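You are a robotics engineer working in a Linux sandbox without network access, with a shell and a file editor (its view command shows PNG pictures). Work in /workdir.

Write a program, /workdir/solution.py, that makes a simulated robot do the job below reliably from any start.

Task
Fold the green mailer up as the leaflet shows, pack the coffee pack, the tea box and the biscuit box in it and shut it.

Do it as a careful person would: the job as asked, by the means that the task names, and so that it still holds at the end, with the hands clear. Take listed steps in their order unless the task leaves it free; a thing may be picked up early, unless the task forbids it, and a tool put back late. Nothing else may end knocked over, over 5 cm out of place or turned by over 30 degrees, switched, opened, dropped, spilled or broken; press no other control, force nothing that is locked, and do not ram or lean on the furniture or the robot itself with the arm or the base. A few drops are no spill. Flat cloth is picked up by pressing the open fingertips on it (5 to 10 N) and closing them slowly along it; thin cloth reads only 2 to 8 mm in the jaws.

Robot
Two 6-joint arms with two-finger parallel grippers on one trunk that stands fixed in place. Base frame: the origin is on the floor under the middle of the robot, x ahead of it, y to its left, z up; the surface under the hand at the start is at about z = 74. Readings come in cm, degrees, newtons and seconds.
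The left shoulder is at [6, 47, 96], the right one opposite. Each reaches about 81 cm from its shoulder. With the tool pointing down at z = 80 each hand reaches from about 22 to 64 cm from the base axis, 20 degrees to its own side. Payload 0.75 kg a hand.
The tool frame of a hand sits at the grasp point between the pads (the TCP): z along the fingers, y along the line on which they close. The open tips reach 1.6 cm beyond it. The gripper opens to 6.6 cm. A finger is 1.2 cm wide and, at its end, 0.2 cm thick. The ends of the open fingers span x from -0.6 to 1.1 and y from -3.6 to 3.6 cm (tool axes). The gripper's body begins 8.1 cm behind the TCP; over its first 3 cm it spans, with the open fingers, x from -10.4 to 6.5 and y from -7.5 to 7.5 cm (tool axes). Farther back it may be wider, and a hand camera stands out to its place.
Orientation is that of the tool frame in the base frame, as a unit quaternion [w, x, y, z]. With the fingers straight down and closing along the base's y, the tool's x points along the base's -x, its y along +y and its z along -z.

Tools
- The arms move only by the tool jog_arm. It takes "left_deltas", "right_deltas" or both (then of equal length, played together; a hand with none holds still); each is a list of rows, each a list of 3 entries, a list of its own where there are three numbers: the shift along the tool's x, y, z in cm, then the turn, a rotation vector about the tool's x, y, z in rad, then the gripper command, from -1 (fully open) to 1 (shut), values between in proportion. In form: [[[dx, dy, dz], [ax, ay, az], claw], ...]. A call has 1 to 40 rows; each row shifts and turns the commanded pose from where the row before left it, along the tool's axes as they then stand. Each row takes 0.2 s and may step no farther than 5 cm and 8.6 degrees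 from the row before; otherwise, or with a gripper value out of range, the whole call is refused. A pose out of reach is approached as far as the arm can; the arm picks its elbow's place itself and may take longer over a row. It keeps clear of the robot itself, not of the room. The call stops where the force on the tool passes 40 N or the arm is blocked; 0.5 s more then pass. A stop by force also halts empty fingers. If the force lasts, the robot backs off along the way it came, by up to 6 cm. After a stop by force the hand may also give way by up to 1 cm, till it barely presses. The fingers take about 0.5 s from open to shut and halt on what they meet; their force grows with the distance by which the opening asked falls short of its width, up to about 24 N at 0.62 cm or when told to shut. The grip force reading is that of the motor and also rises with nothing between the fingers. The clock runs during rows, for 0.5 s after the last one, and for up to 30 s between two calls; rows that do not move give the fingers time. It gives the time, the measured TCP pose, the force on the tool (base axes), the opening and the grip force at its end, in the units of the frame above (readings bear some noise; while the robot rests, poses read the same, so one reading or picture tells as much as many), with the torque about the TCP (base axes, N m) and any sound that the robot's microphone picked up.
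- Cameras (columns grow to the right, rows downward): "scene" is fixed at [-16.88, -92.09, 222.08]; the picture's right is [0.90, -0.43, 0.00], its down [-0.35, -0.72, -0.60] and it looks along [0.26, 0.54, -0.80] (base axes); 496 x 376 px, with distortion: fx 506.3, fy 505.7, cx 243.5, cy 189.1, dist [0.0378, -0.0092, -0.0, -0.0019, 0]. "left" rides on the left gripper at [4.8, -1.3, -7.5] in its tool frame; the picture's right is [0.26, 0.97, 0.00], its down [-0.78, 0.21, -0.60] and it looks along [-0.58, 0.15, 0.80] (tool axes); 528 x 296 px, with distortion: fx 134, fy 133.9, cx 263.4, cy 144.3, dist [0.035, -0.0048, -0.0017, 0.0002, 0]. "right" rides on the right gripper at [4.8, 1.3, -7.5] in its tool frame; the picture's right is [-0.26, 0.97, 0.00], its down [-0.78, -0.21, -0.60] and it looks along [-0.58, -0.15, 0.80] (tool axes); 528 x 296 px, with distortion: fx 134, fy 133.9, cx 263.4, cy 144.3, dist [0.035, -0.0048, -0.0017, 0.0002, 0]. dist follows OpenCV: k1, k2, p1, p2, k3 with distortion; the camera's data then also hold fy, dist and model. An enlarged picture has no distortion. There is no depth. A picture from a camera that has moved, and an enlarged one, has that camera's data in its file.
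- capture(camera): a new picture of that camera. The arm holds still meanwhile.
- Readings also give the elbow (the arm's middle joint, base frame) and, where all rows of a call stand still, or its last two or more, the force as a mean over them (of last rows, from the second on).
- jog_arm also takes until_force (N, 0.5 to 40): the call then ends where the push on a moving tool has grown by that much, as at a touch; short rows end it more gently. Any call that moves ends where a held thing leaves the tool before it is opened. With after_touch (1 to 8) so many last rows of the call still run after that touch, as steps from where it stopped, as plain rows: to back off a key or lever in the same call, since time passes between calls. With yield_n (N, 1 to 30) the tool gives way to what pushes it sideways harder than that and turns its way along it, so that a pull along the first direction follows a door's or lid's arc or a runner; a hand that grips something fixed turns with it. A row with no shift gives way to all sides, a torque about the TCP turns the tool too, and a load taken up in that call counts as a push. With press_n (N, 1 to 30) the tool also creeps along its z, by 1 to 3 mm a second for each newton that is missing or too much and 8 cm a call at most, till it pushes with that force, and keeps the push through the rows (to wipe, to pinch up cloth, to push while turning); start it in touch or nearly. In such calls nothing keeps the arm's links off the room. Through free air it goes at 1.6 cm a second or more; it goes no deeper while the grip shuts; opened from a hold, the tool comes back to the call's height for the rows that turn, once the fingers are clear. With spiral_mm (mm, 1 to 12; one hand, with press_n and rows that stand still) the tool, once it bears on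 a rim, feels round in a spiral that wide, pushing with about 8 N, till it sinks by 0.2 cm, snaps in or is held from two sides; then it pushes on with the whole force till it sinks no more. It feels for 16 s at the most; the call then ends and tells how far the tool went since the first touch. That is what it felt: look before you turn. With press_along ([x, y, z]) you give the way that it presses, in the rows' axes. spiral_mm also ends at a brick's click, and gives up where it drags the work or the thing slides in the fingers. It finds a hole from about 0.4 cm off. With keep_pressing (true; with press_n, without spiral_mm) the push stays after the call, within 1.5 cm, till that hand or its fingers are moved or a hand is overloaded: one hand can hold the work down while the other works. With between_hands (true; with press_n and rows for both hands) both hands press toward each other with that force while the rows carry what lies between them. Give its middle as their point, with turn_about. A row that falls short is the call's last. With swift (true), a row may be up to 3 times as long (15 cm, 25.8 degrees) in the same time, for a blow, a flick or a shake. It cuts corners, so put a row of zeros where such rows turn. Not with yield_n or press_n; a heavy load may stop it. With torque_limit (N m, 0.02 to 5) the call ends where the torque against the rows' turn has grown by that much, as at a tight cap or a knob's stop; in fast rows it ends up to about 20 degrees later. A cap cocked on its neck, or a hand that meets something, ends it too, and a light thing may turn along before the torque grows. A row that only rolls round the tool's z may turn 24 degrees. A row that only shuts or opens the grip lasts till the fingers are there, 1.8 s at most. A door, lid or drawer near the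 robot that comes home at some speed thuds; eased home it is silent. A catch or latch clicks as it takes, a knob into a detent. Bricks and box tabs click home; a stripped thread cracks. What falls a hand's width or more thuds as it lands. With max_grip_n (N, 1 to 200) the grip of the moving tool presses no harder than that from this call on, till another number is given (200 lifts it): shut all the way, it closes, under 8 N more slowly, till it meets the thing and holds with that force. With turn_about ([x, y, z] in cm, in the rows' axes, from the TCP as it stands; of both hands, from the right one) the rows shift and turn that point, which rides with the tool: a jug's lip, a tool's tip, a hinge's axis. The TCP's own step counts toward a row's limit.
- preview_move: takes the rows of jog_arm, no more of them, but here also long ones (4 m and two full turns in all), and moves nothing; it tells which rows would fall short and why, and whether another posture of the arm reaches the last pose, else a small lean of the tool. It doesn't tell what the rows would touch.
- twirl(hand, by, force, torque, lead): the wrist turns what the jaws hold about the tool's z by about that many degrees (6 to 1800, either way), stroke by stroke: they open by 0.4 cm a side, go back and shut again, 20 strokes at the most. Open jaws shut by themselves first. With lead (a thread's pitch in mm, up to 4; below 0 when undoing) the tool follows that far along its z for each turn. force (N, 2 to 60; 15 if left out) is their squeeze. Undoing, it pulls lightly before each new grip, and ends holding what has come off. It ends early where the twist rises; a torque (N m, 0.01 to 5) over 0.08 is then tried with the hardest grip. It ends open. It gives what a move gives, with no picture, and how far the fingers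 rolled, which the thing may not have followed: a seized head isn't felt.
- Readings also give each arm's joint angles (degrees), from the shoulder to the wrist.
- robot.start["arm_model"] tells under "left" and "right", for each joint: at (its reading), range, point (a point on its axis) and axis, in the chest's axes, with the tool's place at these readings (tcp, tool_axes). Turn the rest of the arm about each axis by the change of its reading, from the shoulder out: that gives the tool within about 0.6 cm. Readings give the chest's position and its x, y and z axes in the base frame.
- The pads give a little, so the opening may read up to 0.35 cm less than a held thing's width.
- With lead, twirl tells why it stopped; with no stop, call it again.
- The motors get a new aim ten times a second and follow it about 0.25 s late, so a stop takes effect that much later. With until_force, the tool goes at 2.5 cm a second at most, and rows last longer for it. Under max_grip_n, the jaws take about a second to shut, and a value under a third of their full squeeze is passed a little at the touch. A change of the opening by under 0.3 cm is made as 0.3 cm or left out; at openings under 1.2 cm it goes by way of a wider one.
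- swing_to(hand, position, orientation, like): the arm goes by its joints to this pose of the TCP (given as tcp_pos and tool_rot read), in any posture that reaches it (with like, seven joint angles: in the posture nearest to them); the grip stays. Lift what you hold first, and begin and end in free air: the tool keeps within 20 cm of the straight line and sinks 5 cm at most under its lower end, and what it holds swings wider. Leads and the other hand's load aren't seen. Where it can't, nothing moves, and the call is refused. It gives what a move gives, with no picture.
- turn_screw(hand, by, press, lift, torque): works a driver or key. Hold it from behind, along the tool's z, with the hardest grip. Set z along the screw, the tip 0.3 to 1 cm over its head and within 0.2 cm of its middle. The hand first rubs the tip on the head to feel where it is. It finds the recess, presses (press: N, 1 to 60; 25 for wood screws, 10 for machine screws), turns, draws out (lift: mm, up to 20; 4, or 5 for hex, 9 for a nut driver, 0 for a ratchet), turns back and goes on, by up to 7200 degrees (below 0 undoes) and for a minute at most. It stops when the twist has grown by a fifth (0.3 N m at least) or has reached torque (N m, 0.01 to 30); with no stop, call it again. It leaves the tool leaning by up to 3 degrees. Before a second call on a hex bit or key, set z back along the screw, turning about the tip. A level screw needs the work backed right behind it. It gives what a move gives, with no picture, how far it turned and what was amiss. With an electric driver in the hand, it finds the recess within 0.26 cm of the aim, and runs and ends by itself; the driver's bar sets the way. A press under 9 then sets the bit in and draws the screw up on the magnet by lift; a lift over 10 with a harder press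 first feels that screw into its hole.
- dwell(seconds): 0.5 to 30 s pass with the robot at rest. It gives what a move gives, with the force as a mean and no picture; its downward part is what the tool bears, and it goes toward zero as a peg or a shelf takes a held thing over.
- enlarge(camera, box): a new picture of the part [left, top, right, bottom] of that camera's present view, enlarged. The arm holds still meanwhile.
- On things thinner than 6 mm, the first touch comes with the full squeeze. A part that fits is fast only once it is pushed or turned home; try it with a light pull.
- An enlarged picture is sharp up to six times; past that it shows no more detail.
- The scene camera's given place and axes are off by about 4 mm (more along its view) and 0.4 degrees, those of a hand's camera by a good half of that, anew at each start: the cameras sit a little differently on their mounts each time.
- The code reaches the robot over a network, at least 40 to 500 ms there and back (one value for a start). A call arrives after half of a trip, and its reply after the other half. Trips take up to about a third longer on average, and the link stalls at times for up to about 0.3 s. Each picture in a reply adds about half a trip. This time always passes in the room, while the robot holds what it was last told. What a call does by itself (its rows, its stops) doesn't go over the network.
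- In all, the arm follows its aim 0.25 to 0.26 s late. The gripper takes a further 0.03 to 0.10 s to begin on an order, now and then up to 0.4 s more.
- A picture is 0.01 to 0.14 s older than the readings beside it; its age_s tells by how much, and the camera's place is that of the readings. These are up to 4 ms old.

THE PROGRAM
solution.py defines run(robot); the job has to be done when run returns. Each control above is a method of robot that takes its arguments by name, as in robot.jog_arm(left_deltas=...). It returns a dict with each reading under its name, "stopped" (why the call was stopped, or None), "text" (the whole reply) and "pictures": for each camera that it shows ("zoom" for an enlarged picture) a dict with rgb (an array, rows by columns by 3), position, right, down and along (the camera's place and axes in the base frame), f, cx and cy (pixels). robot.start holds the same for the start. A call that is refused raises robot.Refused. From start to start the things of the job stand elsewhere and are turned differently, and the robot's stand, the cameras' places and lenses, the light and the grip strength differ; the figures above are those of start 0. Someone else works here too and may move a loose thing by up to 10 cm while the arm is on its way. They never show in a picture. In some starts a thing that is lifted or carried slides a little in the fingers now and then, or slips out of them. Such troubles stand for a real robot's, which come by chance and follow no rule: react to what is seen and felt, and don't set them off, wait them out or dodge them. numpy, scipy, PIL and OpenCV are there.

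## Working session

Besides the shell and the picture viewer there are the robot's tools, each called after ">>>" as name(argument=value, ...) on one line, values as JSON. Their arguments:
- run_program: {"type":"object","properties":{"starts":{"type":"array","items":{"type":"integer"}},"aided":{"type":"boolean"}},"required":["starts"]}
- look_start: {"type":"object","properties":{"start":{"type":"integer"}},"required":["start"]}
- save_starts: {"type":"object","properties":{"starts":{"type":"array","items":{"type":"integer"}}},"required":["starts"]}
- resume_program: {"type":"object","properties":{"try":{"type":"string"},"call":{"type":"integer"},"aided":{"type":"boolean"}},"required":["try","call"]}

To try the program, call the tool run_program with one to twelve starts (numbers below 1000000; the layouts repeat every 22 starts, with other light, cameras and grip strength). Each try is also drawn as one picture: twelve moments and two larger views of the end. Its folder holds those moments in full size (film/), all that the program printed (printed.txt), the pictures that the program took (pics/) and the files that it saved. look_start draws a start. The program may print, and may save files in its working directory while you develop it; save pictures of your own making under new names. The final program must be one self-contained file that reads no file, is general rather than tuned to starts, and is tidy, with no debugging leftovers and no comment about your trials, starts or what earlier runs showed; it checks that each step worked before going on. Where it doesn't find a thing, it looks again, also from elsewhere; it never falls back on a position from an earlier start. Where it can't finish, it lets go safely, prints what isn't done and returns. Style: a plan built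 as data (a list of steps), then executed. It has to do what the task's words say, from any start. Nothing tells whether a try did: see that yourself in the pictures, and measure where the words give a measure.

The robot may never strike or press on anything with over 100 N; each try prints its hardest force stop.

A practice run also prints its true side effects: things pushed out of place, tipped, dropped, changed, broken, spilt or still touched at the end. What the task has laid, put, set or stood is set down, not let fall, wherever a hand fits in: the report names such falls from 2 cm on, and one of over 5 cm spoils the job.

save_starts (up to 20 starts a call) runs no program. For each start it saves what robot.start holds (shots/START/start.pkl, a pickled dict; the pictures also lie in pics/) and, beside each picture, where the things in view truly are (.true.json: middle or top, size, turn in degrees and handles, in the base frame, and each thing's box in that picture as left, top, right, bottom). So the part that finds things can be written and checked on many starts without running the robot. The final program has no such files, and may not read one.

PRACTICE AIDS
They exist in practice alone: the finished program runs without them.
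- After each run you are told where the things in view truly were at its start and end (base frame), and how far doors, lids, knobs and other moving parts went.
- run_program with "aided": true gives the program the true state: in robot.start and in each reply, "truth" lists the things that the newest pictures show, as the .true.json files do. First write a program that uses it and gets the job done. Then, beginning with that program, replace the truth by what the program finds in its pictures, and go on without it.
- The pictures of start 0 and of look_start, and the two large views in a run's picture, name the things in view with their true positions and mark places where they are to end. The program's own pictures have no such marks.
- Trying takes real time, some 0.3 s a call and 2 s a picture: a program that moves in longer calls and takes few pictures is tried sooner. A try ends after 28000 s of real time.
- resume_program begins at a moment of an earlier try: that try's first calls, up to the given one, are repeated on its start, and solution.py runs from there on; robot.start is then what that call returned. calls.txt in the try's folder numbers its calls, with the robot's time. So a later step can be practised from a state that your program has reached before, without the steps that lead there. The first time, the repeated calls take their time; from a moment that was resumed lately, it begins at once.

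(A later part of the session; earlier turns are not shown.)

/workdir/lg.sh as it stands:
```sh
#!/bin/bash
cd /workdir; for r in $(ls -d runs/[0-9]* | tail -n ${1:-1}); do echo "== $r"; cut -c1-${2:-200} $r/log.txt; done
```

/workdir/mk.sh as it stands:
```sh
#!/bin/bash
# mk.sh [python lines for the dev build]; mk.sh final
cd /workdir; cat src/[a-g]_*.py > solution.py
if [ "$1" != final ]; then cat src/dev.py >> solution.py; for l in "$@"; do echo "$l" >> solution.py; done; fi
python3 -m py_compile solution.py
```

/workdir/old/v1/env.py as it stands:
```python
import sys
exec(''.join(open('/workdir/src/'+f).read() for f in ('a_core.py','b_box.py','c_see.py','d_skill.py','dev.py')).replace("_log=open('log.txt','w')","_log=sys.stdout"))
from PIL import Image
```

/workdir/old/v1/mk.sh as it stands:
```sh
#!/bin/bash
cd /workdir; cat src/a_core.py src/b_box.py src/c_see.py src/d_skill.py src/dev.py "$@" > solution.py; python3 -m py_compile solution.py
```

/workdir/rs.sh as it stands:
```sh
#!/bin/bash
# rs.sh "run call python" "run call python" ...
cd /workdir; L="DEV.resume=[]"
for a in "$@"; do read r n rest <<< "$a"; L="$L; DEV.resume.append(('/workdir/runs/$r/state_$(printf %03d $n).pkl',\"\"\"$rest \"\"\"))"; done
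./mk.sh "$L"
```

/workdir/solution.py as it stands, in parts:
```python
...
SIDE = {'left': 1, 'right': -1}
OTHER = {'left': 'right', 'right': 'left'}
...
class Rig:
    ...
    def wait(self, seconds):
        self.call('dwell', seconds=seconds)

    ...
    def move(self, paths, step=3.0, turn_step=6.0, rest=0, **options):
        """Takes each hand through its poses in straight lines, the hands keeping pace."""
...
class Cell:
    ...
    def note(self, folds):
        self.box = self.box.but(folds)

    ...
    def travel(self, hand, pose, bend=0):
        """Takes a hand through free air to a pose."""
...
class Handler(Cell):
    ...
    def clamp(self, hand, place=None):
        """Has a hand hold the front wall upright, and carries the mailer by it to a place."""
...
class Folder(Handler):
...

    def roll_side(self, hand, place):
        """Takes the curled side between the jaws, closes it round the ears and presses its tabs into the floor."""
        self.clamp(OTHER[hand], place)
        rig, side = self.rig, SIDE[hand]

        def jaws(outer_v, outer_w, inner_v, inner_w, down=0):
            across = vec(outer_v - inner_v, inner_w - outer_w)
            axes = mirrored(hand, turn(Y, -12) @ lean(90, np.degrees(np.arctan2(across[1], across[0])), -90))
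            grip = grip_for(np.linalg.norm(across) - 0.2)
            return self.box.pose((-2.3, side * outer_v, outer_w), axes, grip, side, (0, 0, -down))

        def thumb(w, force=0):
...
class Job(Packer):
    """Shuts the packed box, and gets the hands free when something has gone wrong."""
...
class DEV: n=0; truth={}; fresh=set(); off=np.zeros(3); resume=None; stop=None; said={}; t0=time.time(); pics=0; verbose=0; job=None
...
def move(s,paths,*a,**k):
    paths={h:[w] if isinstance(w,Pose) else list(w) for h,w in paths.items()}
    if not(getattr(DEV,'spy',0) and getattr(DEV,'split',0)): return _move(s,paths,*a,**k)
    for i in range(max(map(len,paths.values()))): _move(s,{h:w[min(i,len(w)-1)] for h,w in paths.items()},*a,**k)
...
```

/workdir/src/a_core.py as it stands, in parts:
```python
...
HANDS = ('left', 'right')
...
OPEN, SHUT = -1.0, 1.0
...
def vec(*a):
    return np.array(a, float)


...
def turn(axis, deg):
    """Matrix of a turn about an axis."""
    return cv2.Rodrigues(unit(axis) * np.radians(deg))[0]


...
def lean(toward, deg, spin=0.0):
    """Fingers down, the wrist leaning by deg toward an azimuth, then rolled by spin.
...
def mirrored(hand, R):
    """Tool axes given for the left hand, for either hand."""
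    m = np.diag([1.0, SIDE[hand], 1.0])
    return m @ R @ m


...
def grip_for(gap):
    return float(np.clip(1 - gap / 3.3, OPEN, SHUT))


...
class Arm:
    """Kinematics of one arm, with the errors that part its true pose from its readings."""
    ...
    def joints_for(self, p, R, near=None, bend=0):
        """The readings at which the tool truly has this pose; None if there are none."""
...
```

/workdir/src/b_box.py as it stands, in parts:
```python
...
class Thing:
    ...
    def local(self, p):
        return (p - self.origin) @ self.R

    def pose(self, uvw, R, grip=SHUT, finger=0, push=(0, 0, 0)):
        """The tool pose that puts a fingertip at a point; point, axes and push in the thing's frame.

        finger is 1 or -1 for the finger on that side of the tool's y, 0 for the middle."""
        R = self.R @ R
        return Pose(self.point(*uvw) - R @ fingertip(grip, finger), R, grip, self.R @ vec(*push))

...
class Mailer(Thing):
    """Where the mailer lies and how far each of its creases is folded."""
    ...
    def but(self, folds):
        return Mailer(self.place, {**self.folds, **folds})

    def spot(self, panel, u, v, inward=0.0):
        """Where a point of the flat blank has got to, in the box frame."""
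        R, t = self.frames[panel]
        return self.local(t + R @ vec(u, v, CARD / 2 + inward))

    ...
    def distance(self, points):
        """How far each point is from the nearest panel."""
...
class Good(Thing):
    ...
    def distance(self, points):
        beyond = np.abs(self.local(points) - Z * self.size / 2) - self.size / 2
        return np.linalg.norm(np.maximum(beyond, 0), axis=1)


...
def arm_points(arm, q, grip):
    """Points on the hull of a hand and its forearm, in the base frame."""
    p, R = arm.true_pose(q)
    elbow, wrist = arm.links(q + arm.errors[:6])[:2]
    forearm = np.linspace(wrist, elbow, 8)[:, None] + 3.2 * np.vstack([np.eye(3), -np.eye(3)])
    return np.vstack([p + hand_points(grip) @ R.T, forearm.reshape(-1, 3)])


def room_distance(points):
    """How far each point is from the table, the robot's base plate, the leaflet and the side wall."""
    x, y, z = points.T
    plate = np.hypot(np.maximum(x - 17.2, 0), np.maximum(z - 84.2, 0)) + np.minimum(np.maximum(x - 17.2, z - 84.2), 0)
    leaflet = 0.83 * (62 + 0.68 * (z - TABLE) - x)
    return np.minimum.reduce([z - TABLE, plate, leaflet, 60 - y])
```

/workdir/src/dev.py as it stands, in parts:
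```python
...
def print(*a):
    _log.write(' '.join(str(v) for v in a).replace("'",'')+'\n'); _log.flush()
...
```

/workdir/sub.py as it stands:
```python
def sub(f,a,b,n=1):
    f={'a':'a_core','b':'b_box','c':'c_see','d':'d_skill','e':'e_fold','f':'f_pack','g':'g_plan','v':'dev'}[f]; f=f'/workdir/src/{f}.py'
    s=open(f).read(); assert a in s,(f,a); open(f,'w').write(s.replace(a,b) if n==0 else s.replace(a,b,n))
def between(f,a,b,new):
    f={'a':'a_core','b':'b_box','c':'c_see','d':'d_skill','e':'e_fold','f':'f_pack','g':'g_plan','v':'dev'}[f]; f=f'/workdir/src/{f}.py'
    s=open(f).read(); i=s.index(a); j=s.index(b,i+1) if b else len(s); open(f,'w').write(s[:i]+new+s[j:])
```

>>> resume_program(try="064_start1", call=334, aided=true)

```text
start 1: the program ran to its end; ended at 1010 s after 94 calls; force stops 0; side effects: welcome front is still touched; picture: runs/069_start1/film.png
truly, at the start (base frame, cm): green mailer middle [34.7, -2.2, 74.1], turned -111.0 degrees; coffee pack middle [42.4, 42.9, 75.6], turned -16.0 degrees; green mailer inside top [35.1, -2.3, 74.3], turned -111.0 degrees; tea box middle [48.9, 25.9, 75.5], turned -111.0 degrees; biscuit box middle [29.5, -35.9, 75.3], turned 163.0 degrees; green mailer left front ear middle [30.7, 13.0, 74.1], turned to -0.0 degrees (shut 90.0, open 0.0); green mailer left outer wall middle [39.6, 10.4, 74.1], turned to 0.0 degrees (shut 90.0, open 0.0); green mailer left wall top middle [40.8, 13.7, 74.1], turned to 0.0 degrees (shut 90.0, open 0.0); green mailer right outer wall middle [29.8, -14.8, 74.1], turned to 0.0 degrees (shut 90.0, open 0.0); green mailer left inner wall middle [42.1, 16.9, 74.1], turned to 0.0 degrees (shut 90.0, open 0.0); green mailer right back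 ear middle [38.6, -17.4, 74.1], turned to 0.0 degrees (shut 90.0, open 0.0); green mailer right wall top middle [28.5, -18.0, 74.1], turned to 0.0 degrees (shut 90.0, open 0.0); green mailer right inner wall middle [27.3, -21.2, 74.1], turned to 0.0 degrees (shut 90.0, open 0.0); green mailer back wall middle [43.4, -5.5, 74.1], turned to -0.0 degrees (shut 90.0, open 0.0); green mailer right front ear middle [21.5, -10.7, 74.1], turned to -0.0 degrees (shut 90.0, open 0.0); green mailer front wall middle [26.0, 1.2, 74.1], turned to 0.0 degrees (shut 90.0, open 0.0)
truly, at the end (base frame, cm): green mailer middle [41.7, -2.8, 74.1], turned -102.0 degrees; coffee pack middle [42.4, 42.9, 75.6], turned -16.0 degrees; green mailer inside top [42.0, -2.9, 74.3], turned -102.0 degrees; tea box middle [30.1, 39.3, 75.5], turned -91.0 degrees; biscuit box middle [29.9, -39.1, 75.3], turned 89.0 degrees; green mailer front wall middle [35.6, -1.5, 77.3], turned to 89.4 degrees (shut 90.0, open 0.0); green mailer right front ear middle [36.2, -11.9, 77.2], turned to 89.7 degrees (shut 90.0, open 0.0); green mailer right back ear middle [43.2, -13.5, 77.4], turned to 86.8 degrees (shut 90.0, open 0.0); green mailer right outer wall middle [38.9, -16.0, 74.2], turned to 0.6 degrees (shut 90.0, open 0.0); green mailer back wall middle [48.0, -4.1, 77.3], turned to 84.2 degrees (shut 90.0, open 0.0); green mailer left front ear middle [40.4, 7.7, 77.2], turned to 89.5 degrees (shut 90.0, open 0.0); green mailer right wall top middle [38.2, -19.4, 74.2], turned to 0.0 degrees (shut 90.0, open 0.0); green mailer lid middle [48.8, -4.3, 86.4], turned to 0.4 degrees (shut 90.0, open 0.0); green mailer right lid wing middle [45.5, -15.2, 86.6], turned to 25.4 degrees (shut 90.0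, open 0.0); green mailer left inner wall middle [44.0, 8.5, 81.1], turned to 70.5 degrees (shut 90.0, open 0.0); green mailer left back ear middle [47.3, 6.1, 77.4], turned to 91.1 degrees (shut 90.0, open 0.0)
truly, parts that move: green mailer left front ear turns from 90 (shut) to 0 (open) degrees: -0 at the start, -0 to 91.9 on the way, 89.5 at the end; green mailer left outer wall turns from 90 (shut) to 0 (open) degrees: 0 at the start, 0 to 90.4 on the way, 51.7 at the end; green mailer left wall top turns from 90 (shut) to 0 (open) degrees: 0 at the start, 0 to 61.5 on the way, 32 at the end; green mailer right outer wall turns from 90 (shut) to 0 (open) degrees: 0 at the start, 0 to 2.6 on the way, 0.6 at the end; green mailer left inner wall turns from 90 (shut) to 0 (open) degrees: 0 at the start, 0 to 120.6 on the way, 70.5 at the end; green mailer right back ear turns from 90 (shut) to 0 (open) degrees: 0 at the start, 0 to 87.1 on the way, 86.8 at the end; green mailer right wall top turns from 90 (shut) to 0 (open) degrees: 0 at the start, 0 to 0.1 on the way, 0 at the end; green mailer right inner wall turns from 90 (shut) to 0 (open) degrees: 0 at the start, 0 to 0.2 on the way, 0.2 at the end
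```

```bash
cd /workdir && ./lg.sh 1 190
```

```text
== runs/069_start1
from uns/064_start1/state_334.pkl
[334] roll and lock the left side  t=825
    #335 jog l [ 9.2 19.6  5.2] d[ 0.1 -0.4  0. ] F[-10.   2.   3.] g0.0 | LFE=92 LOW=50 LWT=31 LIW=35 RBE=87 BW=78 RFE=90 FW=90 RW=26 LBE=91 M [-0.   0.   0.1] 
    #337 jog l [10.   8.8  4.8] d[ 0.8  1.8 -0.3] F[-8. 12.  3.] g0.0 | LOW=49 LWT=39 LIW=42 BW=81 FW=92 LW=2 M [ 0.5 -1.  -5.9] 3
    #339 jog l [7.9 9.6 5.8] d[ 1.6  2.5 -0.2] F[21.  9. -5.] g0.0 | LWT=42 ROW=2 LIW=43 BW=79 LW=3 M [-0.1 -0.3 -1.9] 8
    #341 dwe |  M [-0.1 -0.3 -1.9] 8
    #343 jog l [9.6 8.6 5.1] d[ 0.8  1.6 -0.3] F[-11.  10.   1.] g0.0 | LIW=41 BW=77 LW=5 M [ 0.3 -0.9 -5.9] 4
    #345 dwe |  M [ 0.4 -1.  -5.9] 5
    #347 dwe |  M [ 0.4 -1.  -5.9] 4
    #349 jog l [7.1 9.8 5.9] d[ 1.8  2.8 -0. ] F[21. 11. -5.] g0.0 | LOW=51 LWT=41 BW=76 LW=8 M [-0.4  0.  -0.9] 9
    #351 dwe |  M [-0.4  0.   0.1] 9
    #353 jog l [9.4 8.4 4.9] d[ 0.6  1.4 -0.5] F[-12.  10.   2.] g0.0 | LWT=44 BW=74 M [ 0.3 -1.  -4.9] 4
    #355 dwe |  M [ 0.3 -1.  -4.9] 4
    #357 dwe |  M [ 0.3 -1.  -4.9] 4
    #359 jog l [6.7 9.8 6.1] d[2.2 2.8 0.4] F[23. 10. -3.] g0.0 | LOW=52 LWT=40 LW=9 M [-0.6  0.1  1.1] 10
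    #361 dwe |  M [-0.6  0.1  1.1] 10
    #363 jog l [9.3 8.3 4.9] d[ 0.5  1.3 -0.4] F[-11.   9.   3.] g0.0 | LWT=43 ROW=1 LIW=39 BW=73 LW=8 M [ 0.2 -0.9 -4.9] 5
    #365 dwe |  M [ 0.3 -1.  -4.9] 5
    #367 dwe |  M [ 0.3 -0.9 -4.9] 4
    #369 jog l [ 9.2 19.9  4.8] d[ 0.1 -0.1 -0.4] F[11. -1. -5.] g0.0 | LOW=50 LWT=31 LIW=35 BW=79 FW=89 LW=1 M [-0.  -0.1  1.1] 
    #371 jog l [-3.  15.9 14.7] d[-0.2 -0.1  0. ] F[ 8. -1. -3.] g6.6 |  M [-0.  -0.1  1.1] 
    #373 jog l [-3.2 15.9  7.6] d[-0.4 -0.1 -0.1] F[-1.  1.  3.] g6.6 |  M [-0.  -0.1  1.1] 
    #375 jog l [-2.7 13.9  6.3] d[ 0.2 -0.1  0.1] F[-7.  3.  3.] g6.6 | LOW=51 LWT=37 LIW=40 M [-0.  -0.1  1.1] 
    #377 jog l [-2.7  8.8  6.3] d[0.2 0.1 0.1] F[-6.  4.  3.] g6.6 | LOW=85 LWT=34 LIW=37 M [-0.  -0.1  1.1] 
    #379 jog l [-2.6  9.   5.5] d[ 0.1 -0.1 -0. ] F[-5.  2.  4.] g4.93 | LOW=87 LWT=44 LIW=44 M [-0.  -0.1  1.1] 
    #381 jog l [-2.5  9.   4.8] d[ 0.  -0.3 -0. ] F[-0.  0.  0.] g3.56 | LOW=90 LWT=62 LIW=58 LBE=95 M [-0.  -0.1  1.1] 
    #383 jog l [-2.5  9.3  4.4] d[ 0.  -0.3  0.2] F[-1.  0.  0.] g2.88 | LOW=88 LWT=59 LIW=82 LBE=89 M [ 0.1 -0.2  0.1] 
   STOP 385 stopped in row 4 (left hand): the held thing left the tool; the commanded pose i
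    #385 jog l [-2.4  9.3  4.3] d[ 0. -0.  1.] F[-1. -1. -0.] g2.64 | LWT=56 LIW=89 BW=80 M [ 0.1 -0.2  0.1] 
    #387 jog l [-2.6  9.1  2.9] d[-0.1 -0.3 -0.3] F[-6.  1.  7.] g2.64 r [-6.1 -3.5  3.6] d[ 0.1 -0.2 -0.1] F[ 2.  2. 11.] g0.19 | LIW=102 M [ 0.1 -0.2  0.1] 
    #389 jog l [-2.7  9.2  1.5] d[-0.3 -0.2 -0.5] F[-7.  3.  3.] g2.42 | LFE=91 LOW=89 LIW=109 BW=81 M [ 0.1 -0.2  0.1] 
   STOP 391 stopped in row 3 (left hand): the held thing left the tool; the commanded pose i
    #391 jog l [-2.6  9.4  1.3] d[-0.3 -0.3 -0.3] F[ 5. -1.  2.] g1.86 | LFE=90 LWT=57 LIW=113 M [ 0.1 -0.2  0.1] 
    #393 jog l [-2.6  9.5  1.2] d[-0.3 -0.2 -0.4] F[-8.  4.  2.] g1.77 r [-6.1 -3.5  3.7] d[ 0.1 -0.2 -0.1] F[ 3.  2. 10.] g0.19 | LIW=114 M [ 0.1 -0.2  0.1] 
    #395 jog l [-2.7  9.9  1.2] d[-0.4 -0.1 -0.4] F[  8. -12.  -8.] g0.81 | LOW=90 LWT=59 LIW=121 BW=82 M [-0.1 -0.1  0.1] 
    #397 jog l [-2.8  9.9  1.3] d[-0.5 -0.1 -0.3] F[ 6. -9. -8.] g0.87 |  M [-0.1 -0.1  0.1] 
    #399 jog l [-2.9  9.9  0.9] d[-0.6 -0.1 -0.7] F[ 7. -9. 19.] g0.9 | LWT=61 LIW=119 M [-0.1 -0.1  1.1] 
    #401 jog l [-2.7  9.9  1.2] d[-0.3 -0.1 -0.4] F[-5.  0. -4.] g0.87 |  M [-0.  -0.1  0.1] 1
    #403 jog l [-2.1  9.7  2. ] d[ 0.2 -0.2  0.4] F[ 4. -5. -4.] g3.01 | LWT=52 LIW=114 M [-0.2 -0.1  1.1] 
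    #405 jog l [-2.1  9.7  2. ] d[ 0.2 -0.2  0.4] F[ 4. -4. -3.] g3.01 |  M [-0.2 -0.1  1.1] 
    #407 jog l [-2.3 10.2 10.3] d[-0.   0.2  0.3] F[-1.  1. -4.] g2.98 | LOW=52 LWT=32 LIW=71 LBE=88 M [-0.2  0.   1.1] 
    #409 jog l [-2.2  9.8 11. ] d[-0.2  0.1  0. ] F[ 8. -7. -1.] g0.0 |  M [-0.2  0.   1.1] 
    #411 swi |  M [-0.2  0.   1.1] 
    #413 jog l [-2.2  9.9  7.7] d[-0.2  0.2 -0.3] F[ 1. -3.  4.] g0.0 | LOW=51 LWT=33 LIW=76 M [-0.2  0.   1.1] 
    #415 jog l [-2.3  9.6  6.7] d[-0.3 -0.1 -0. ] F[ 1. -4. 14.] g0.0 | LOW=52 LWT=36 LIW=82 LBE=95 M [-0.2  0.   1.1] 
    #417 jog l [-2.3  9.5  6.7] d[-0.3 -0.2 -0. ] F[ 5. -6. 25.] g0.0 | LIW=83 BW=84 LBE=97 M [-0.2  0.   1.1] 
    #419 jog l [-1.7  9.5  7.2] d[ 0.2 -0.2  0.5] F[-2.  0. -4.] g0.0 | LWT=35 LIW=80 LBE=91 M [-0.2  0.   1.1] 
    #421 jog l [-2.   9.7 12. ] d[-0. -0.  0.] F[-0.  1. -4.] g0.0 | LWT=32 LIW=70 M [-0.2  0.   1.1] 
   look #427 [ 41.7  -2.7 -11.7]  err [-0.02  0.06  0.37] [0.99, 0.98, 0.93]  BW=84 LIW=49/51 RFE=95/90
UNDONE roll and lock the left side
calls 428 pics 48 real 232 cpu 8
```

```bash
cd /workdir && cat > /tmp/r.py <<'E'
exec(open('/workdir/env.py').read())
A=Arm('left'); B=Arm('right')
F={'back wall':80,'front wall':90,'left outer wall':50,'left inner wall':33,'right wing':25,**{f'{h} {e} ear':90 for h in HANDS for e in('front','back')}}
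box=Mailer((42,-2,-12),F)
cp=box.pose((-6.15,-4,3.75),mirrored('right',lean(90,30,180))); other=arm_points(B,B.joints_for(cp.p,cp.R),SHUT)
res=[]
for h,v,az,ln,sp in product((4,7,9),(7,),(70,85,100),(50,65,80),(-90,-45,0,45,90,135,180)):
    R=lean(az,ln,sp); m=[];c=[]
    for ang,vv in ((64,v+13),(64,v),(90,v),(112,v)):
        b=box.but({'back wall':max(ang,80)}); p=b.pose(box.but({'back wall':ang}).spot('lid',12.45+h,vv,-.3),R)
        q=A.joints_for(p.p,p.R)
        if q is None: break
        P=arm_points(A,q,SHUT)
        m.append(np.minimum(q-A.LOW,A.HIGH-q).min()); c.append(min(b.distance(P[10:]).min(),room_distance(P).min(),cdist(P,other).min()-2))
    else: res.append((min(min(m)/6,min(c)),h,v,az,ln,sp,np.round(m),np.round(c,1)))
for r in sorted(res,key=lambda r:-r[0])[:14]: print(*r)
E
python3 /tmp/r.py
```

```text
0.6691906241733472 9 7 100 50 -90 [17.  9. 27. 36.] [3.1 0.9 1.5 0.7]
0.663629025839019 9 7 100 65 -90 [14. 10. 25. 33.] [1.6 0.7 1.8 1.5]
0.6475355894980614 9 7 100 80 180 [ 9.  6. 20. 27.] [2.6 0.8 0.6 1. ]
0.6143665309303306 9 7 100 80 0 [ 9.  6. 21. 27.] [3.8 0.7 0.6 0.7]
0.5172520540206809 9 7 100 65 180 [14. 10. 25. 33.] [4.5 0.5 0.7 0.7]
0.5029018020825052 9 7 100 50 0 [17. 10. 27. 36.] [6.6 0.7 0.5 0.5]
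0.4434480631873844 9 7 100 50 180 [17. 10. 27. 36.] [6.4 0.6 0.7 0.4]
0.3793092426302199 4 7 100 50 -90 [18. 12. 22. 28.] [2.3 0.5 0.7 0.4]
0.3682978614281988 7 7 100 65 45 [15. 11. 13.  2.] [5.3 0.7 0.4 0.7]
0.27933136036933054 7 7 100 65 135 [15. 11. 23. 30.] [4.5 0.3 0.5 1. ]
0.2308693841162426 9 7 100 50 135 [17. 10. 27. 36.] [6.3 0.2 0.7 0.4]
0.2164517008538937 4 7 100 50 135 [18. 13. 23. 28.] [5.6 0.2 0.7 0.4]
0.20735014970103557 9 7 100 65 0 [15. 10. 25. 33.] [5.3 0.5 0.6 0.2]
0.20122315339618127 4 7 100 80 -45 [ 7.  5. 14. 18.] [2.4 0.7 0.2 0.5]
```

```bash
cd /workdir && cat > x1.py <<'E'
def nudge(s,hand):
    def at(angle,v=7,gap=0.3):
        box=s.box.but({'back wall':angle,'lid':0}); return box.pose(box.spot('lid',20,v*SIDE[hand],-gap),mirrored(hand,lean(100,52,0)))
    s.travel(hand,at(66,20)); s.rig.move({hand:at(66)})
    for a in (95,105,113):
        s.rig.move({hand:at(a)},step=1); s.rig.wait(3); s.rig.move({hand:at(70)},step=1); s.rig.wait(10); s.rig.wait(20)
    s.rig.move({hand:at(66,20)})
_roll=Job.roll_side
def roll(s,hand,place): DEV.split=0; nudge(s,hand); DEV.split=1; _roll(s,hand,place)
Job.roll_side=roll
E
./rs.sh "064_start1 334 DEV.watch=['roll'];TRIES=1;DEV.stop='lean';DEV.fine=1"; cat x1.py >> solution.py
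```

```text
(no output)
```

>>> resume_program(try="064_start1", call=334, aided=true)

```text
start 1: the program ran to its end; ended at 1009 s after 91 calls; force stops 0; side effects: welcome front is still touched; picture: runs/070_start1/film.png
truly, at the start (base frame, cm): green mailer middle [34.7, -2.2, 74.1], turned -111.0 degrees; coffee pack middle [42.4, 42.9, 75.6], turned -16.0 degrees; green mailer inside top [35.1, -2.3, 74.3], turned -111.0 degrees; tea box middle [48.9, 25.9, 75.5], turned -111.0 degrees; biscuit box middle [29.5, -35.9, 75.3], turned 163.0 degrees; green mailer left front ear middle [30.7, 13.0, 74.1], turned to -0.0 degrees (shut 90.0, open 0.0); green mailer left outer wall middle [39.6, 10.4, 74.1], turned to 0.0 degrees (shut 90.0, open 0.0); green mailer left wall top middle [40.8, 13.7, 74.1], turned to 0.0 degrees (shut 90.0, open 0.0); green mailer right outer wall middle [29.8, -14.8, 74.1], turned to 0.0 degrees (shut 90.0, open 0.0); green mailer left inner wall middle [42.1, 16.9, 74.1], turned to 0.0 degrees (shut 90.0, open 0.0); green mailer right back ear middle [38.6, -17.4, 74.1], turned to 0.0 degrees (shut 90.0, open 0.0); green mailer right wall top middle [28.5, -18.0, 74.1], turned to 0.0 degrees (shut 90.0, open 0.0); green mailer right inner wall middle [27.3, -21.2, 74.1], turned to 0.0 degrees (shut 90.0, open 0.0); green mailer back wall middle [43.4, -5.5, 74.1], turned to -0.0 degrees (shut 90.0, open 0.0); green mailer right front ear middle [21.5, -10.7, 74.1], turned to -0.0 degrees (shut 90.0, open 0.0); green mailer front wall middle [26.0, 1.2, 74.1], turned to 0.0 degrees (shut 90.0, open 0.0)
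truly, at the end (base frame, cm): green mailer middle [42.0, -3.0, 74.1], turned -103.0 degrees; coffee pack middle [42.4, 42.9, 75.6], turned -16.0 degrees; green mailer inside top [42.4, -3.0, 74.3], turned -103.0 degrees; tea box middle [30.1, 39.3, 75.5], turned -91.0 degrees; biscuit box middle [29.9, -39.1, 75.3], turned 89.0 degrees; green mailer front wall middle [36.0, -1.6, 77.3], turned to 89.6 degrees (shut 90.0, open 0.0); green mailer right front ear middle [36.4, -12.0, 77.2], turned to 89.7 degrees (shut 90.0, open 0.0); green mailer right back ear middle [43.1, -13.6, 77.2], turned to 86.9 degrees (shut 90.0, open 0.0); green mailer right outer wall middle [39.0, -16.1, 74.2], turned to 0.4 degrees (shut 90.0, open 0.0); green mailer back wall middle [48.0, -4.3, 77.3], turned to 89.1 degrees (shut 90.0, open 0.0); green mailer right wall top middle [38.2, -19.5, 74.2], turned to 0.0 degrees (shut 90.0, open 0.0); green mailer lid middle [48.2, -4.4, 86.4], turned to -0.5 degrees (shut 90.0, open 0.0); green mailer right lid wing middle [44.7, -15.2, 86.6], turned to 25.4 degrees (shut 90.0, open 0.0); green mailer left inner wall middle [44.1, 6.4, 77.3], turned to 88.9 degrees (shut 90.0, open 0.0); green mailer left wall top middle [44.2, 6.8, 80.5], turned to 90.4 degrees (shut 90.0, open 0.0); green mailer left outer wall middle [44.3, 7.1, 77.3], turned to 89.6 degrees (shut 90.0, open 0.0)
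truly, parts that move: green mailer left front ear turns from 90 (shut) to 0 (open) degrees: -0 at the start, -0 to 91.9 on the way, 89.5 at the end; green mailer left outer wall turns from 90 (shut) to 0 (open) degrees: 0 at the start, 0 to 90.4 on the way, 89.6 at the end; green mailer left wall top turns from 90 (shut) to 0 (open) degrees: 0 at the start, 0 to 98 on the way, 90.4 at the end; green mailer right outer wall turns from 90 (shut) to 0 (open) degrees: 0 at the start, 0 to 2.4 on the way, 0.4 at the end; green mailer left inner wall turns from 90 (shut) to 0 (open) degrees: 0 at the start, 0 to 110.3 on the way, 88.9 at the end; green mailer right back ear turns from 90 (shut) to 0 (open) degrees: 0 at the start, 0 to 87.1 on the way, 86.9 at the end; green mailer right wall top turns from 90 (shut) to 0 (open) degrees: 0 at the start, 0 to 0.1 on the way, 0 at the end; green mailer right inner wall turns from 90 (shut) to 0 (open) degrees: 0 at the start, 0 to 0.2 on the way, 0.2 at the end
```

```bash
cd /workdir && ./lg.sh 1 190
```

```text
== runs/070_start1
from uns/064_start1/state_334.pkl
[334] roll and lock the left side  t=825
    #335 jog l [12.  19.7 12.8] d[-0.  -0.3  0.1] F[-11.   2.   2.] g0.0 | LFE=92 LOW=50 LWT=31 LIW=35 RBE=87 BW=78 RFE=90 FW=90 RW=26 LBE=91 M [-0.   0.   0.1] 
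    #337 jog l [12.4  8.1 12.6] d[ 0.4  1.1 -0.1] F[-11.   9.   2.] g0.0 | BW=83 LW=3 M [ 0.3 -0.4 -2.9] 
    #339 jog l [ 6.   7.9 14.2] d[0.7 0.9 0.2] F[16.  1. -0.] g0.0 | ROW=2 BW=88 FW=92 LID=8 LW=5 M [-0.3  0.5  2.1] 9
    #341 dwe |  M [-0.4  0.5  2.1] 9
    #343 jog l [11.2  7.  13. ] d[ 0.  -0.  -0.1] F[-13.   4.   1.] g0.0 | ROW=1 BW=91 FW=89 LID=1 LW=1 M [-0.4  0.4  3.1] 
    #345 dwe |  M [-0.4  0.4  3.1] 
    #347 dwe |  M [-0.3  0.4  2.1] 
    #349 jog l [ 3.8  7.7 14.6] d[0.9 0.7 1. ] F[14.  1.  2.] g0.0 | BW=88 FW=92 LID=10 LW=-2 M [-0.7  1.3  9.1] 9
    #351 dwe | ROW=2 M [-0.7  1.3  9.1] 9
    #353 jog l [11.3  7.1 13. ] d[ 0.1  0.1 -0. ] F[-12.   3.  -0.] g0.0 | ROW=1 BW=92 FW=88 LID=1 LW=-0 M [-0.3  0.6  5.1] 
    #355 dwe |  M [-0.3  0.6  4.1] 
    #357 dwe |  M [-0.3  0.6  4.1] 
    #359 jog l [ 2.1  8.  14.6] d[1.  1.  1.5] F[16.  2.  4.] g0.0 | ROW=2 BW=89 FW=92 LID=12 LW=-7 M [-0.8  1.9 13.1] 11
    #361 dwe |  M [-0.9  1.9 13.1] 11
    #363 jog l [11.3  7.2 13. ] d[ 0.1  0.2 -0. ] F[-13.   5.   1.] g0.0 | ROW=1 BW=92 FW=88 LID=1 LW=-1 M [-0.3  0.7  5.1] 
    #365 dwe |  M [-0.3  0.6  4.1] 
    #367 dwe |  M [-0.3  0.6  4.1] 
    #369 jog l [12.3 19.9 12.6] d[ 0.2 -0.  -0.1] F[12. -1. -3.] g0.0 |  M [-0.3  0.6  4.1] 
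    #371 jog l [-3.  15.9 14.8] d[-0.2 -0.1  0.1] F[ 7. -1. -3.] g6.6 | LOW=49 M [-0.3  0.6  4.1] 
    #373 jog l [-3.3 15.8  7.8] d[-0.4 -0.2  0.1] F[1. 1. 2.] g6.6 |  M [-0.3  0.6  4.1] 
    #375 jog l [-2.6 14.   6.4] d[ 0.2 -0.   0.2] F[-5.  2.  3.] g6.6 | LOW=51 LWT=39 LIW=41 M [-0.3  0.6  4.1] 
    #377 jog l [-2.7  8.9  6.4] d[0.2 0.2 0.2] F[-5.  4.  3.] g6.6 | LOW=90 LWT=31 LIW=36 BW=91 M [-0.2  0.5  4.1] 
    #379 jog l [-2.6  9.2  5.5] d[0.1 0.1 0. ] F[-6.  2.  4.] g4.9 | LOW=88 LWT=43 LIW=43 FW=89 M [-0.   0.1  1.1] 
    #381 jog l [-2.5  9.3  4.8] d[ 0.1 -0.1  0. ] F[-1.  2. -0.] g3.56 | LOW=90 LWT=61 LIW=58 M [-0.   0.1  1.1] 
    #383 jog l [-2.4  9.5  4.4] d[0.1 0.  0.3] F[-2.  2.  0.] g2.79 | LOW=88 LWT=74 LIW=66 BW=90 M [0.1 0.  0.1] 
   STOP 385 stopped in row 3 (left hand): the held thing left the tool; the commanded pose i
    #385 jog l [-2.3  9.6  4. ] d[0.1 0.3 0.7] F[-2. -1.  2.] g2.48 | LFE=89 LWT=88 LIW=62 LBE=89 M [0.1 0.  0.1] 
    #387 jog l [-2.6  9.4  2.6] d[-0.1 -0.  -0.6] F[-6.  3.  6.] g2.48 r [-6.1 -3.4  3.7] d[ 0.  -0.1 -0.1] F[-0.  4.  8.] g0.19 | LOW=89 LWT=98 LIW=63 M [0.1 0.  1.1] 
    #389 jog l [-2.5  9.3  1.9] d[-0.2 -0.1 -0.2] F[-8.  6.  7.] g2.51 | LIW=64 M [0.1 0.  1.1] 
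    #391 jog l [-2.4  9.3  1.8] d[-0.1 -0.3  0.2] F[-9.  6.  8.] g2.29 | LWT=92 LIW=71 M [0.1 0.  0.1] 
    #393 jog l [-2.3  9.9  1.9] d[-0.  -0.1  0.3] F[ 4. -6. -3.] g0.84 | LWT=70 LIW=110 M [ 0.1 -0.1  0.1] 
    #395 jog l [-2.3  9.9  1.9] d[-0.  -0.1  0.3] F[ 4. -5. -3.] g0.84 |  M [ 0.1 -0.1  0.1] 
    #397 jog l [-2.3 10.   1.8] d[-0.  -0.   0.2] F[ 9. -9. 23.] g0.84 | LWT=79 LIW=102 M [ 0.1 -0.1  0.1] 
   TEXT 399 [heard: click, click]
    #399 jog l [-2.2 10.   1.9] d[ 0.1 -0.   0.3] F[-3.  2. -7.] g0.84 | LWT=80 LIW=100 M [ 0.2 -0.1  0.1] 
    #401 jog l [-2.   9.8  2.1] d[ 0.3 -0.2  0.5] F[-1.  1. -3.] g3.04 | LIW=99 M [ 0.1 -0.1  0.1] 
    #403 jog l [-1.9  9.8  2.2] d[ 0.3 -0.2  0.6] F[-1.  1. -3.] g3.04 |  M [ 0.1 -0.1  0.1] 
    #405 jog l [-2.2 10.1  9.8] d[ 0.1  0.1 -0.2] F[ 0.  1. -4.] g3.04 |  M [ 0.1 -0.1  0.1] 
    #407 jog l [-2.1  9.7 10.7] d[-0.1 -0.  -0.3] F[ 9. -6. -1.] g0.0 |  M [ 0.1 -0.1  0.1] 
    #409 swi |  M [ 0.1 -0.1  0.1] 
    #411 jog l [-2.3 10.   7.7] d[-0.3  0.2 -0.3] F[ 0. -1.  2.] g0.0 |  M [ 0.1 -0.1  0.1] 
    #413 jog l [-2.5  9.9  6.5] d[-0.4  0.2 -0.2] F[-2.  2. 16.] g0.0 | LOW=90 LWT=88 LIW=92 M [ 0.1 -0.1  0.1] 
    #415 jog l [-2.4 10.   6.4] d[-0.4  0.3 -0.3] F[-5.  3. 28.] g0.0 | LWT=92 LIW=89 M [ 0.1 -0.1  0.1] 
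    #417 jog l [-1.8  9.7  7.1] d[ 0.1 -0.   0.3] F[-1.  1. -4.] g0.0 | LWT=90 M [ 0.1 -0.1  0.1] 
    #419 jog l [-1.9  9.8 12.1] d[0.1 0.1 0.1] F[ 0. -1. -4.] g0.0 |  M [ 0.1 -0.2  0.1] 
   look #425 [ 42.   -2.9 -12.9]  err [0.02 0.06 0.18] [0.99, 0.98, 0.93]  BW=89 LOW=91 LIW=87/90 RFE=95/90
calls 425 pics 46 real 224 cpu 8
```

```bash
cd /workdir && python3 - <<'E'
from sub import *
sub('e','''    def roll_side(self, hand, place):
        """Takes the curled side between the jaws, closes it round the ears and presses its tabs into the floor."""
        self.clamp(OTHER[hand], place)
''','''    def right_back_wall(self, hand):
        """Pushes the back wall upright by the lid; where it leans, its ears stand in the way of the side."""
        def at(angle, v=9.3):
            point = self.box.but({'back wall': angle}).spot('lid', 20, v * SIDE[hand], -0.3)
            return self.box.pose(point, mirrored(hand, lean(100, 52)))

        self.travel(hand, at(66, 20))
        self.rig.move({hand: [at(66), at(92)]}, step=1.5, rest=3)
        self.rig.move({hand: [at(72), at(68, 20)]})
        self.note({'back wall': 90})

    def roll_side(self, hand, place):
        """Takes the curled side between the jaws, closes it round the ears and presses its tabs into the floor."""
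        self.clamp(OTHER[hand], place)
        if not self.locked:
            self.right_back_wall(hand)
''')
E
cat > x1.py <<'E'
_r=Job.right_back_wall; _n=[0]
def rb(s,hand):
    _n[0]+=1
    if _n[0]>1: DEV.spy=1; DEV.split=1; _r(s,hand)
Job.right_back_wall=rb
E
./rs.sh "064_start1 334 TRIES=2;DEV.stop='lean';DEV.fine=2"; cat x1.py >> solution.py
```

```text
(no output)
```

>>> resume_program(try="064_start1", call=334, aided=true)

```text
start 1: the program ran to its end; ended at 949 s after 91 calls; force stops 0; side effects: welcome front is still touched; picture: runs/071_start1/film.png
truly, at the start (base frame, cm): green mailer middle [34.7, -2.2, 74.1], turned -111.0 degrees; coffee pack middle [42.4, 42.9, 75.6], turned -16.0 degrees; green mailer inside top [35.1, -2.3, 74.3], turned -111.0 degrees; tea box middle [48.9, 25.9, 75.5], turned -111.0 degrees; biscuit box middle [29.5, -35.9, 75.3], turned 163.0 degrees; green mailer left front ear middle [30.7, 13.0, 74.1], turned to -0.0 degrees (shut 90.0, open 0.0); green mailer left outer wall middle [39.6, 10.4, 74.1], turned to 0.0 degrees (shut 90.0, open 0.0); green mailer left wall top middle [40.8, 13.7, 74.1], turned to 0.0 degrees (shut 90.0, open 0.0); green mailer right outer wall middle [29.8, -14.8, 74.1], turned to 0.0 degrees (shut 90.0, open 0.0); green mailer left inner wall middle [42.1, 16.9, 74.1], turned to 0.0 degrees (shut 90.0, open 0.0); green mailer right back ear middle [38.6, -17.4, 74.1], turned to 0.0 degrees (shut 90.0, open 0.0); green mailer right wall top middle [28.5, -18.0, 74.1], turned to 0.0 degrees (shut 90.0, open 0.0); green mailer right inner wall middle [27.3, -21.2, 74.1], turned to 0.0 degrees (shut 90.0, open 0.0); green mailer back wall middle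 [43.4, -5.5, 74.1], turned to -0.0 degrees (shut 90.0, open 0.0); green mailer right front ear middle [21.5, -10.7, 74.1], turned to -0.0 degrees (shut 90.0, open 0.0); green mailer front wall middle [26.0, 1.2, 74.1], turned to 0.0 degrees (shut 90.0, open 0.0)
truly, at the end (base frame, cm): green mailer middle [41.9, -2.7, 74.1], turned -103.0 degrees; coffee pack middle [42.4, 42.9, 75.6], turned -16.0 degrees; green mailer inside top [42.3, -2.8, 74.3], turned -103.0 degrees; tea box middle [30.1, 39.3, 75.5], turned -91.0 degrees; biscuit box middle [29.9, -39.1, 75.3], turned 89.0 degrees; green mailer front wall middle [35.9, -1.3, 77.3], turned to 89.5 degrees (shut 90.0, open 0.0); green mailer right front ear middle [36.3, -11.7, 77.2], turned to 89.7 degrees (shut 90.0, open 0.0); green mailer right back ear middle [42.9, -13.4, 77.2], turned to 87.0 degrees (shut 90.0, open 0.0); green mailer right outer wall middle [38.8, -15.9, 74.2], turned to 0.5 degrees (shut 90.0, open 0.0); green mailer back wall middle [47.9, -4.1, 77.3], turned to 89.9 degrees (shut 90.0, open 0.0); green mailer left front ear middle [40.8, 7.7, 77.2], turned to 91.9 degrees (shut 90.0, open 0.0); green mailer right wall top middle [38.1, -19.3, 74.2], turned to 0.0 degrees (shut 90.0, open 0.0); green mailer lid middle [47.9, -4.1, 86.4], turned to -0.1 degrees (shut 90.0, open 0.0); green mailer right lid wing middle [44.4, -14.9, 86.5], turned to 25.4 degrees (shut 90.0, open 0.0); green mailer left inner wall middle [44.6, 8.5, 81.1], turned to 71.8 degrees (shut 90.0, open 0.0); green mailer left back ear middle [47.5, 6.2, 77.2], turned to 91.1 degrees (shut 90.0, open 0.0)
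truly, parts that move: green mailer left front ear turns from 90 (shut) to 0 (open) degrees: -0 at the start, -0 to 96.2 on the way, 91.9 at the end; green mailer left outer wall turns from 90 (shut) to 0 (open) degrees: 0 at the start, 0 to 90.4 on the way, 51.2 at the end; green mailer left wall top turns from 90 (shut) to 0 (open) degrees: 0 at the start, 0 to 60.7 on the way, 31.9 at the end; green mailer right outer wall turns from 90 (shut) to 0 (open) degrees: 0 at the start, 0 to 1.3 on the way, 0.5 at the end; green mailer left inner wall turns from 90 (shut) to 0 (open) degrees: 0 at the start, 0 to 121.6 on the way, 71.8 at the end; green mailer right back ear turns from 90 (shut) to 0 (open) degrees: 0 at the start, 0 to 87.1 on the way, 87 at the end; green mailer right wall top turns from 90 (shut) to 0 (open) degrees: 0 at the start, 0 to 0.1 on the way, 0 at the end; green mailer right inner wall turns from 90 (shut) to 0 (open) degrees: 0 at the start, 0 to 0.2 on the way, 0.2 at the end
```

```bash
cd /workdir && ./lg.sh 1 170
```

```text
== runs/071_start1
from uns/064_start1/state_334.pkl
[334] roll and lock the left side  t=825
   STOP 337 stopped in row 10 (left hand): the held thing left the tool; the commanded pose 
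   STOP 338 stopped in row 1 (left hand): the held thing left the tool; the commanded pose i
   STOP 339 stopped in row 1 (left hand): the held thing left the tool; the commanded pose i
   STOP 340 stopped in row 7 (left hand): the held thing left the tool; the commanded pose i
   STOP 341 stopped in row 7 (left hand): the held thing left the tool; the commanded pose i
   look #359 [ 41.8  -2.8 -11.9]  err [0.05 0.08 0.21] [0.99, 0.98, 0.92]  BW=84 LIW=48/51 RFE=95/90
[359] roll and lock the left side  t=871
    #360 jog l [12.2 19.6 12.9] d[ 0.2 -0.4  0.2] F[-8.  1.  2.] g0.0 | LFE=90 LOW=52 LWT=32 LIW=70 RBE=87 BW=84 RFE=90 FW=89 RW=26 LBE=91 M [-0.1 -0.1 -0.2] 
    #362 jog l [12.   9.2 12.6] d[-0.  -0.1 -0.1] F[-12.   3.   1.] g0.0 |  M [-0.1 -0.1 -0.2] 
    #364 jog l [ 6.   9.6 14.1] d[0.1 0.3 0.1] F[13. -1. -4.] g0.0 | BW=90 FW=92 LID=10 LW=3 M [-0.2  0.1  0.8] 6
    #366 jog l [10.6  9.5 13.3] d[-0.1  0.2  0. ] F[-11.   3.   1.] g0.0 | FW=89 LID=1 M [-0.2  0.   0.8] 
    #368 jog l [11.6 20.  12.7] d[ 0.   0.  -0.2] F[ 8. -2. -2.] g0.0 |  M [-0.2  0.   0.8] 
    #370 jog l [-2.8 15.5 14.7] d[ 0.1 -0.5  0. ] F[ 8. -1. -3.] g6.6 |  M [-0.2  0.   0.8] 
    #372 jog l [-3.2 15.7  7.6] d[-0.3 -0.3 -0.1] F[ 1. -1.  2.] g6.6 |  M [-0.2  0.   0.8] 
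    #374 jog l [-2.9 13.8  6.4] d[-0.  -0.2  0.3] F[-6.  2.  3.] g6.6 |  M [-0.2  0.   0.8] 
    #376 jog l [-2.6  8.9  6.4] d[0.3 0.2 0.2] F[-6.  4.  3.] g6.6 | LOW=84 LW=1 M [-0.2  0.   0.8] 
    #378 jog l [-2.5  9.5  5.3] d[ 0.3  0.3 -0.2] F[-6.  4.  4.] g4.9 | LOW=81 M [-0.2  0.   0.8] 
    #380 jog l [-2.7  9.4  4.5] d[-0.1  0.1 -0.3] F[ 1.  3. -3.] g3.53 | LOW=84 LWT=42 LIW=89 M [-0.2  0.   0.8] 
    #382 jog l [-2.5  9.4  4.3] d[-0.  -0.1  0.2] F[-1.  1.  0.] g2.94 | LWT=44 LIW=97 M [-0.1 -0.1 -0.2] 
   STOP 384 stopped in row 4 (left hand): the held thing left the tool; the commanded pose i
    #384 jog l [-2.4  9.5  3.8] d[0.1 0.2 0.5] F[-3.  1.  2.] g2.54 | LOW=88 LWT=48 LIW=107 M [-0.1 -0.1 -0.2] 
    #386 jog l [-1.9  9.8  3.5] d[0.5 0.3 0.3] F[-6.  8. 11.] g2.6 r [-6.2 -3.3  3.8] d[-0.1 -0.1  0.1] F[ 0. -6. 10.] g0.19 | LIW=112 LW=4 M [ 0.  -0.2 -1.2] 
    #388 jog l [-0.7 10.1  3.3] d[1.6 0.8 1.3] F[-6. 14. 15.] g2.57 | LOW=90 LWT=54 LIW=122 LW=7 M [ 0.2 -0.6 -5.2] 
    #390 jog l [-2.4  9.5  1.4] d[-0.1 -0.2 -0.2] F[-6.  6.  2.] g1.89 | LIW=117 LW=0 M [ 0.  -0.3 -3.2] 
    #392 jog l [-2.5  9.9  1.4] d[-0.2 -0.1 -0.2] F[ 6. -8. -5.] g0.84 | LWT=58 LIW=121 M [ 0.  -0.2 -2.2] 
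    #394 jog l [-2.6 10.   1.3] d[-0.3 -0.  -0.3] F[ 6. -8. -5.] g0.84 |  M [ 0.  -0.1 -2.2] 
    #396 jog l [-2.6 10.1  1.2] d[-0.3  0.1 -0.4] F[ 7. -7. 27.] g0.84 |  M [ 0.  -0.1 -2.2] 
    #398 jog l [-2.6 10.1  1.4] d[-0.3  0.1 -0.2] F[ -6.   4. -10.] g0.84 |  M [ 0.1  0.  -2.2] 1
    #400 jog l [-2.2  9.8  1.8] d[ 0.1 -0.2  0.2] F[ 2. -4. -4.] g3.04 | LWT=51 LIW=112 M [ 0.   0.  -2.2] 
    #402 jog l [-2.1  9.8  2. ] d[ 0.2 -0.2  0.4] F[ 3. -4. -4.] g3.04 |  M [ 0.   0.  -2.2] 
    #404 jog l [-2.2 10.  10. ] d[0.1 0.1 0. ] F[-1.  0. -3.] g3.04 | LOW=52 LWT=32 LIW=72 LBE=89 M [ 0.   0.1 -1.2] 
    #406 jog l [-2.3  9.9 10.8] d[-0.2  0.2 -0.2] F[ 3. -2. -3.] g0.0 |  M [ 0.   0.1 -1.2] 
    #408 swi |  M [ 0.   0.1 -1.2] 
    #410 jog l [-2.1  9.8  7.9] d[-0.   0.1 -0.1] F[ 1. -1.  3.] g0.0 | LIW=75 M [ 0.   0.1 -1.2] 
    #412 jog l [-2.3  9.9  6.5] d[-0.3  0.2 -0.1] F[-4.  1. 20.] g0.0 | LFE=92 LWT=35 LIW=85 LBE=92 M [ 0.   0.1 -1.2] 
    #414 jog l [-2.2  9.9  6.6] d[-0.2  0.2 -0.1] F[ 1. -2. 30.] g0.0 | LFE=96 LWT=33 LIW=88 LBE=96 M [ 0.   0.1 -1.2] 
    #416 jog l [-1.9  9.7  6.9] d[0.1 0.  0.2] F[-0. -0. -3.] g0.0 | LFE=92 LIW=85 LBE=91 M [ 0.   0.1 -1.2] 
    #418 jog l [-1.9  9.6 12.1] d[ 0.1 -0.1  0.1] F[ 1.  0. -4.] g0.0 | LIW=72 M [ 0.   0.1 -1.2] 
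   look #424 [ 41.8  -2.5 -12.7]  err [-0.08  0.09  0.32] [0.98, 0.97, 0.92]  BW=89 RFE=95/90
UNDONE roll and lock the left side
calls 425 pics 37 real 144 cpu 15
```

```bash
cd /workdir && cat > /tmp/r.py <<'E'
exec(open('/workdir/env.py').read())
def dense(P):
    return P
for hand,place,lid in (('left',(42,-2,-12),2),('right',(42,-2,12),-30)):
  A=Arm(hand); B=Arm(OTHER[hand]); side=SIDE[hand]
  box=Mailer(place,{'back wall':90,'front wall':90,'lid':lid,'right wing':25})
  cp=box.pose((-6.15,-4*side,3.75),mirrored(OTHER[hand],lean(90,30,180))); other=arm_points(B,B.joints_for(cp.p,cp.R),SHUT)
  for tl,u in ((-12,-2.3),(-17,-2.3),(-20,-2),(-15,-3)):
    o=[]
    for ov,ow,iv,iw in [(18,12,14,17.5),(18,4.5,16,9.5),(10.7,3.5,8.7,8.7),(10.7,3.5,8.7,6.3),(10.7,3.2,8.7,4.8),(10.7,2.6,8.4,3.5),(10.7,1.9,8.3,2.2),(10.1,1.6,9.9,1.6),(11.6,10,8.4,10)]:
        across=vec(ov-iv,iw-ow); axes=mirrored(hand,turn(Y,tl)@lean(90,np.degrees(np.arctan2(across[1],across[0])),-90)); g=grip_for(np.linalg.norm(across)-.2)
        p=box.pose((u,side*ov,ow),axes,g,side); q=A.joints_for(p.p,p.R)
        if q is None: o.append('--'); continue
        P=arm_points(A,q,g); L=box.local(P); hi=P[(L[:,2]>7.5)]
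        o.append(f'{np.minimum(q-A.LOW,A.HIGH-q).min():.0f}/{box.distance(hi).min():.1f}/{room_distance(P[26:]).min():.1f}/{cdist(P,other).min():.1f}')
    print(hand,tl,u,*o)
E
python3 /tmp/r.py
```

```text
left -12 -2.3 43/8.5/14.0/17.2 25/5.2/3.3/19.7 22/3.2/2.3/13.2 27/2.4/4.1/13.3 31/1.1/6.5/12.9 31/1.0/8.9/9.1 28/0.4/9.1/6.6 25/0.4/9.0/5.6 34/1.4/17.4/7.1
left -17 -2.3 45/8.5/13.8/17.2 26/4.9/3.2/19.7 23/2.8/2.2/13.2 28/2.0/3.9/13.3 32/0.2/6.3/13.0 33/0.1/8.2/9.1 29/0.1/8.4/6.5 27/0.0/8.3/5.6 36/0.3/16.7/6.9
left -20 -2 45/8.6/13.7/17.2 26/4.8/3.1/19.7 23/2.6/2.1/13.2 28/2.0/3.8/13.3 33/0.6/6.1/12.9 33/0.5/7.8/9.1 30/0.3/7.9/6.6 28/0.4/7.8/5.6 36/0.1/16.2/6.8
left -15 -3 45/8.2/13.9/17.2 26/4.7/3.3/19.7 23/2.7/2.2/13.2 29/2.0/4.0/13.1 33/0.2/6.3/12.9 33/0.4/8.5/9.1 30/0.2/8.6/6.5 27/0.3/8.6/5.6 36/0.0/16.7/7.1
right -12 -2.3 45/8.5/14.0/17.2 26/5.2/3.3/19.7 24/3.2/2.3/13.2 29/2.7/4.1/13.3 34/1.5/6.5/12.9 35/1.3/8.9/9.1 32/1.1/9.1/6.6 30/1.4/9.0/5.6 39/5.2/17.4/7.1
right -17 -2.3 47/8.5/13.8/17.2 27/4.9/3.2/19.7 24/2.8/2.2/13.2 30/2.3/3.9/13.3 35/2.1/6.3/13.0 36/1.4/8.2/9.1 34/2.1/8.4/6.5 31/1.8/8.3/5.6 41/5.2/16.7/6.9
right -20 -2 47/8.6/13.7/17.2 27/4.8/3.1/19.7 24/2.6/2.1/13.2 30/2.2/3.8/13.3 35/2.1/6.1/12.9 37/1.9/7.8/9.1 34/1.9/7.9/6.6 32/1.6/7.8/5.6 42/5.5/16.2/6.8
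right -15 -3 47/8.2/13.9/17.2 27/4.7/3.3/19.7 25/2.7/2.2/13.2 31/2.1/4.0/13.1 35/2.0/6.3/12.9 37/1.3/8.5/9.1 34/2.4/8.6/6.5 32/2.2/8.6/5.6 41/4.7/16.7/7.1
```

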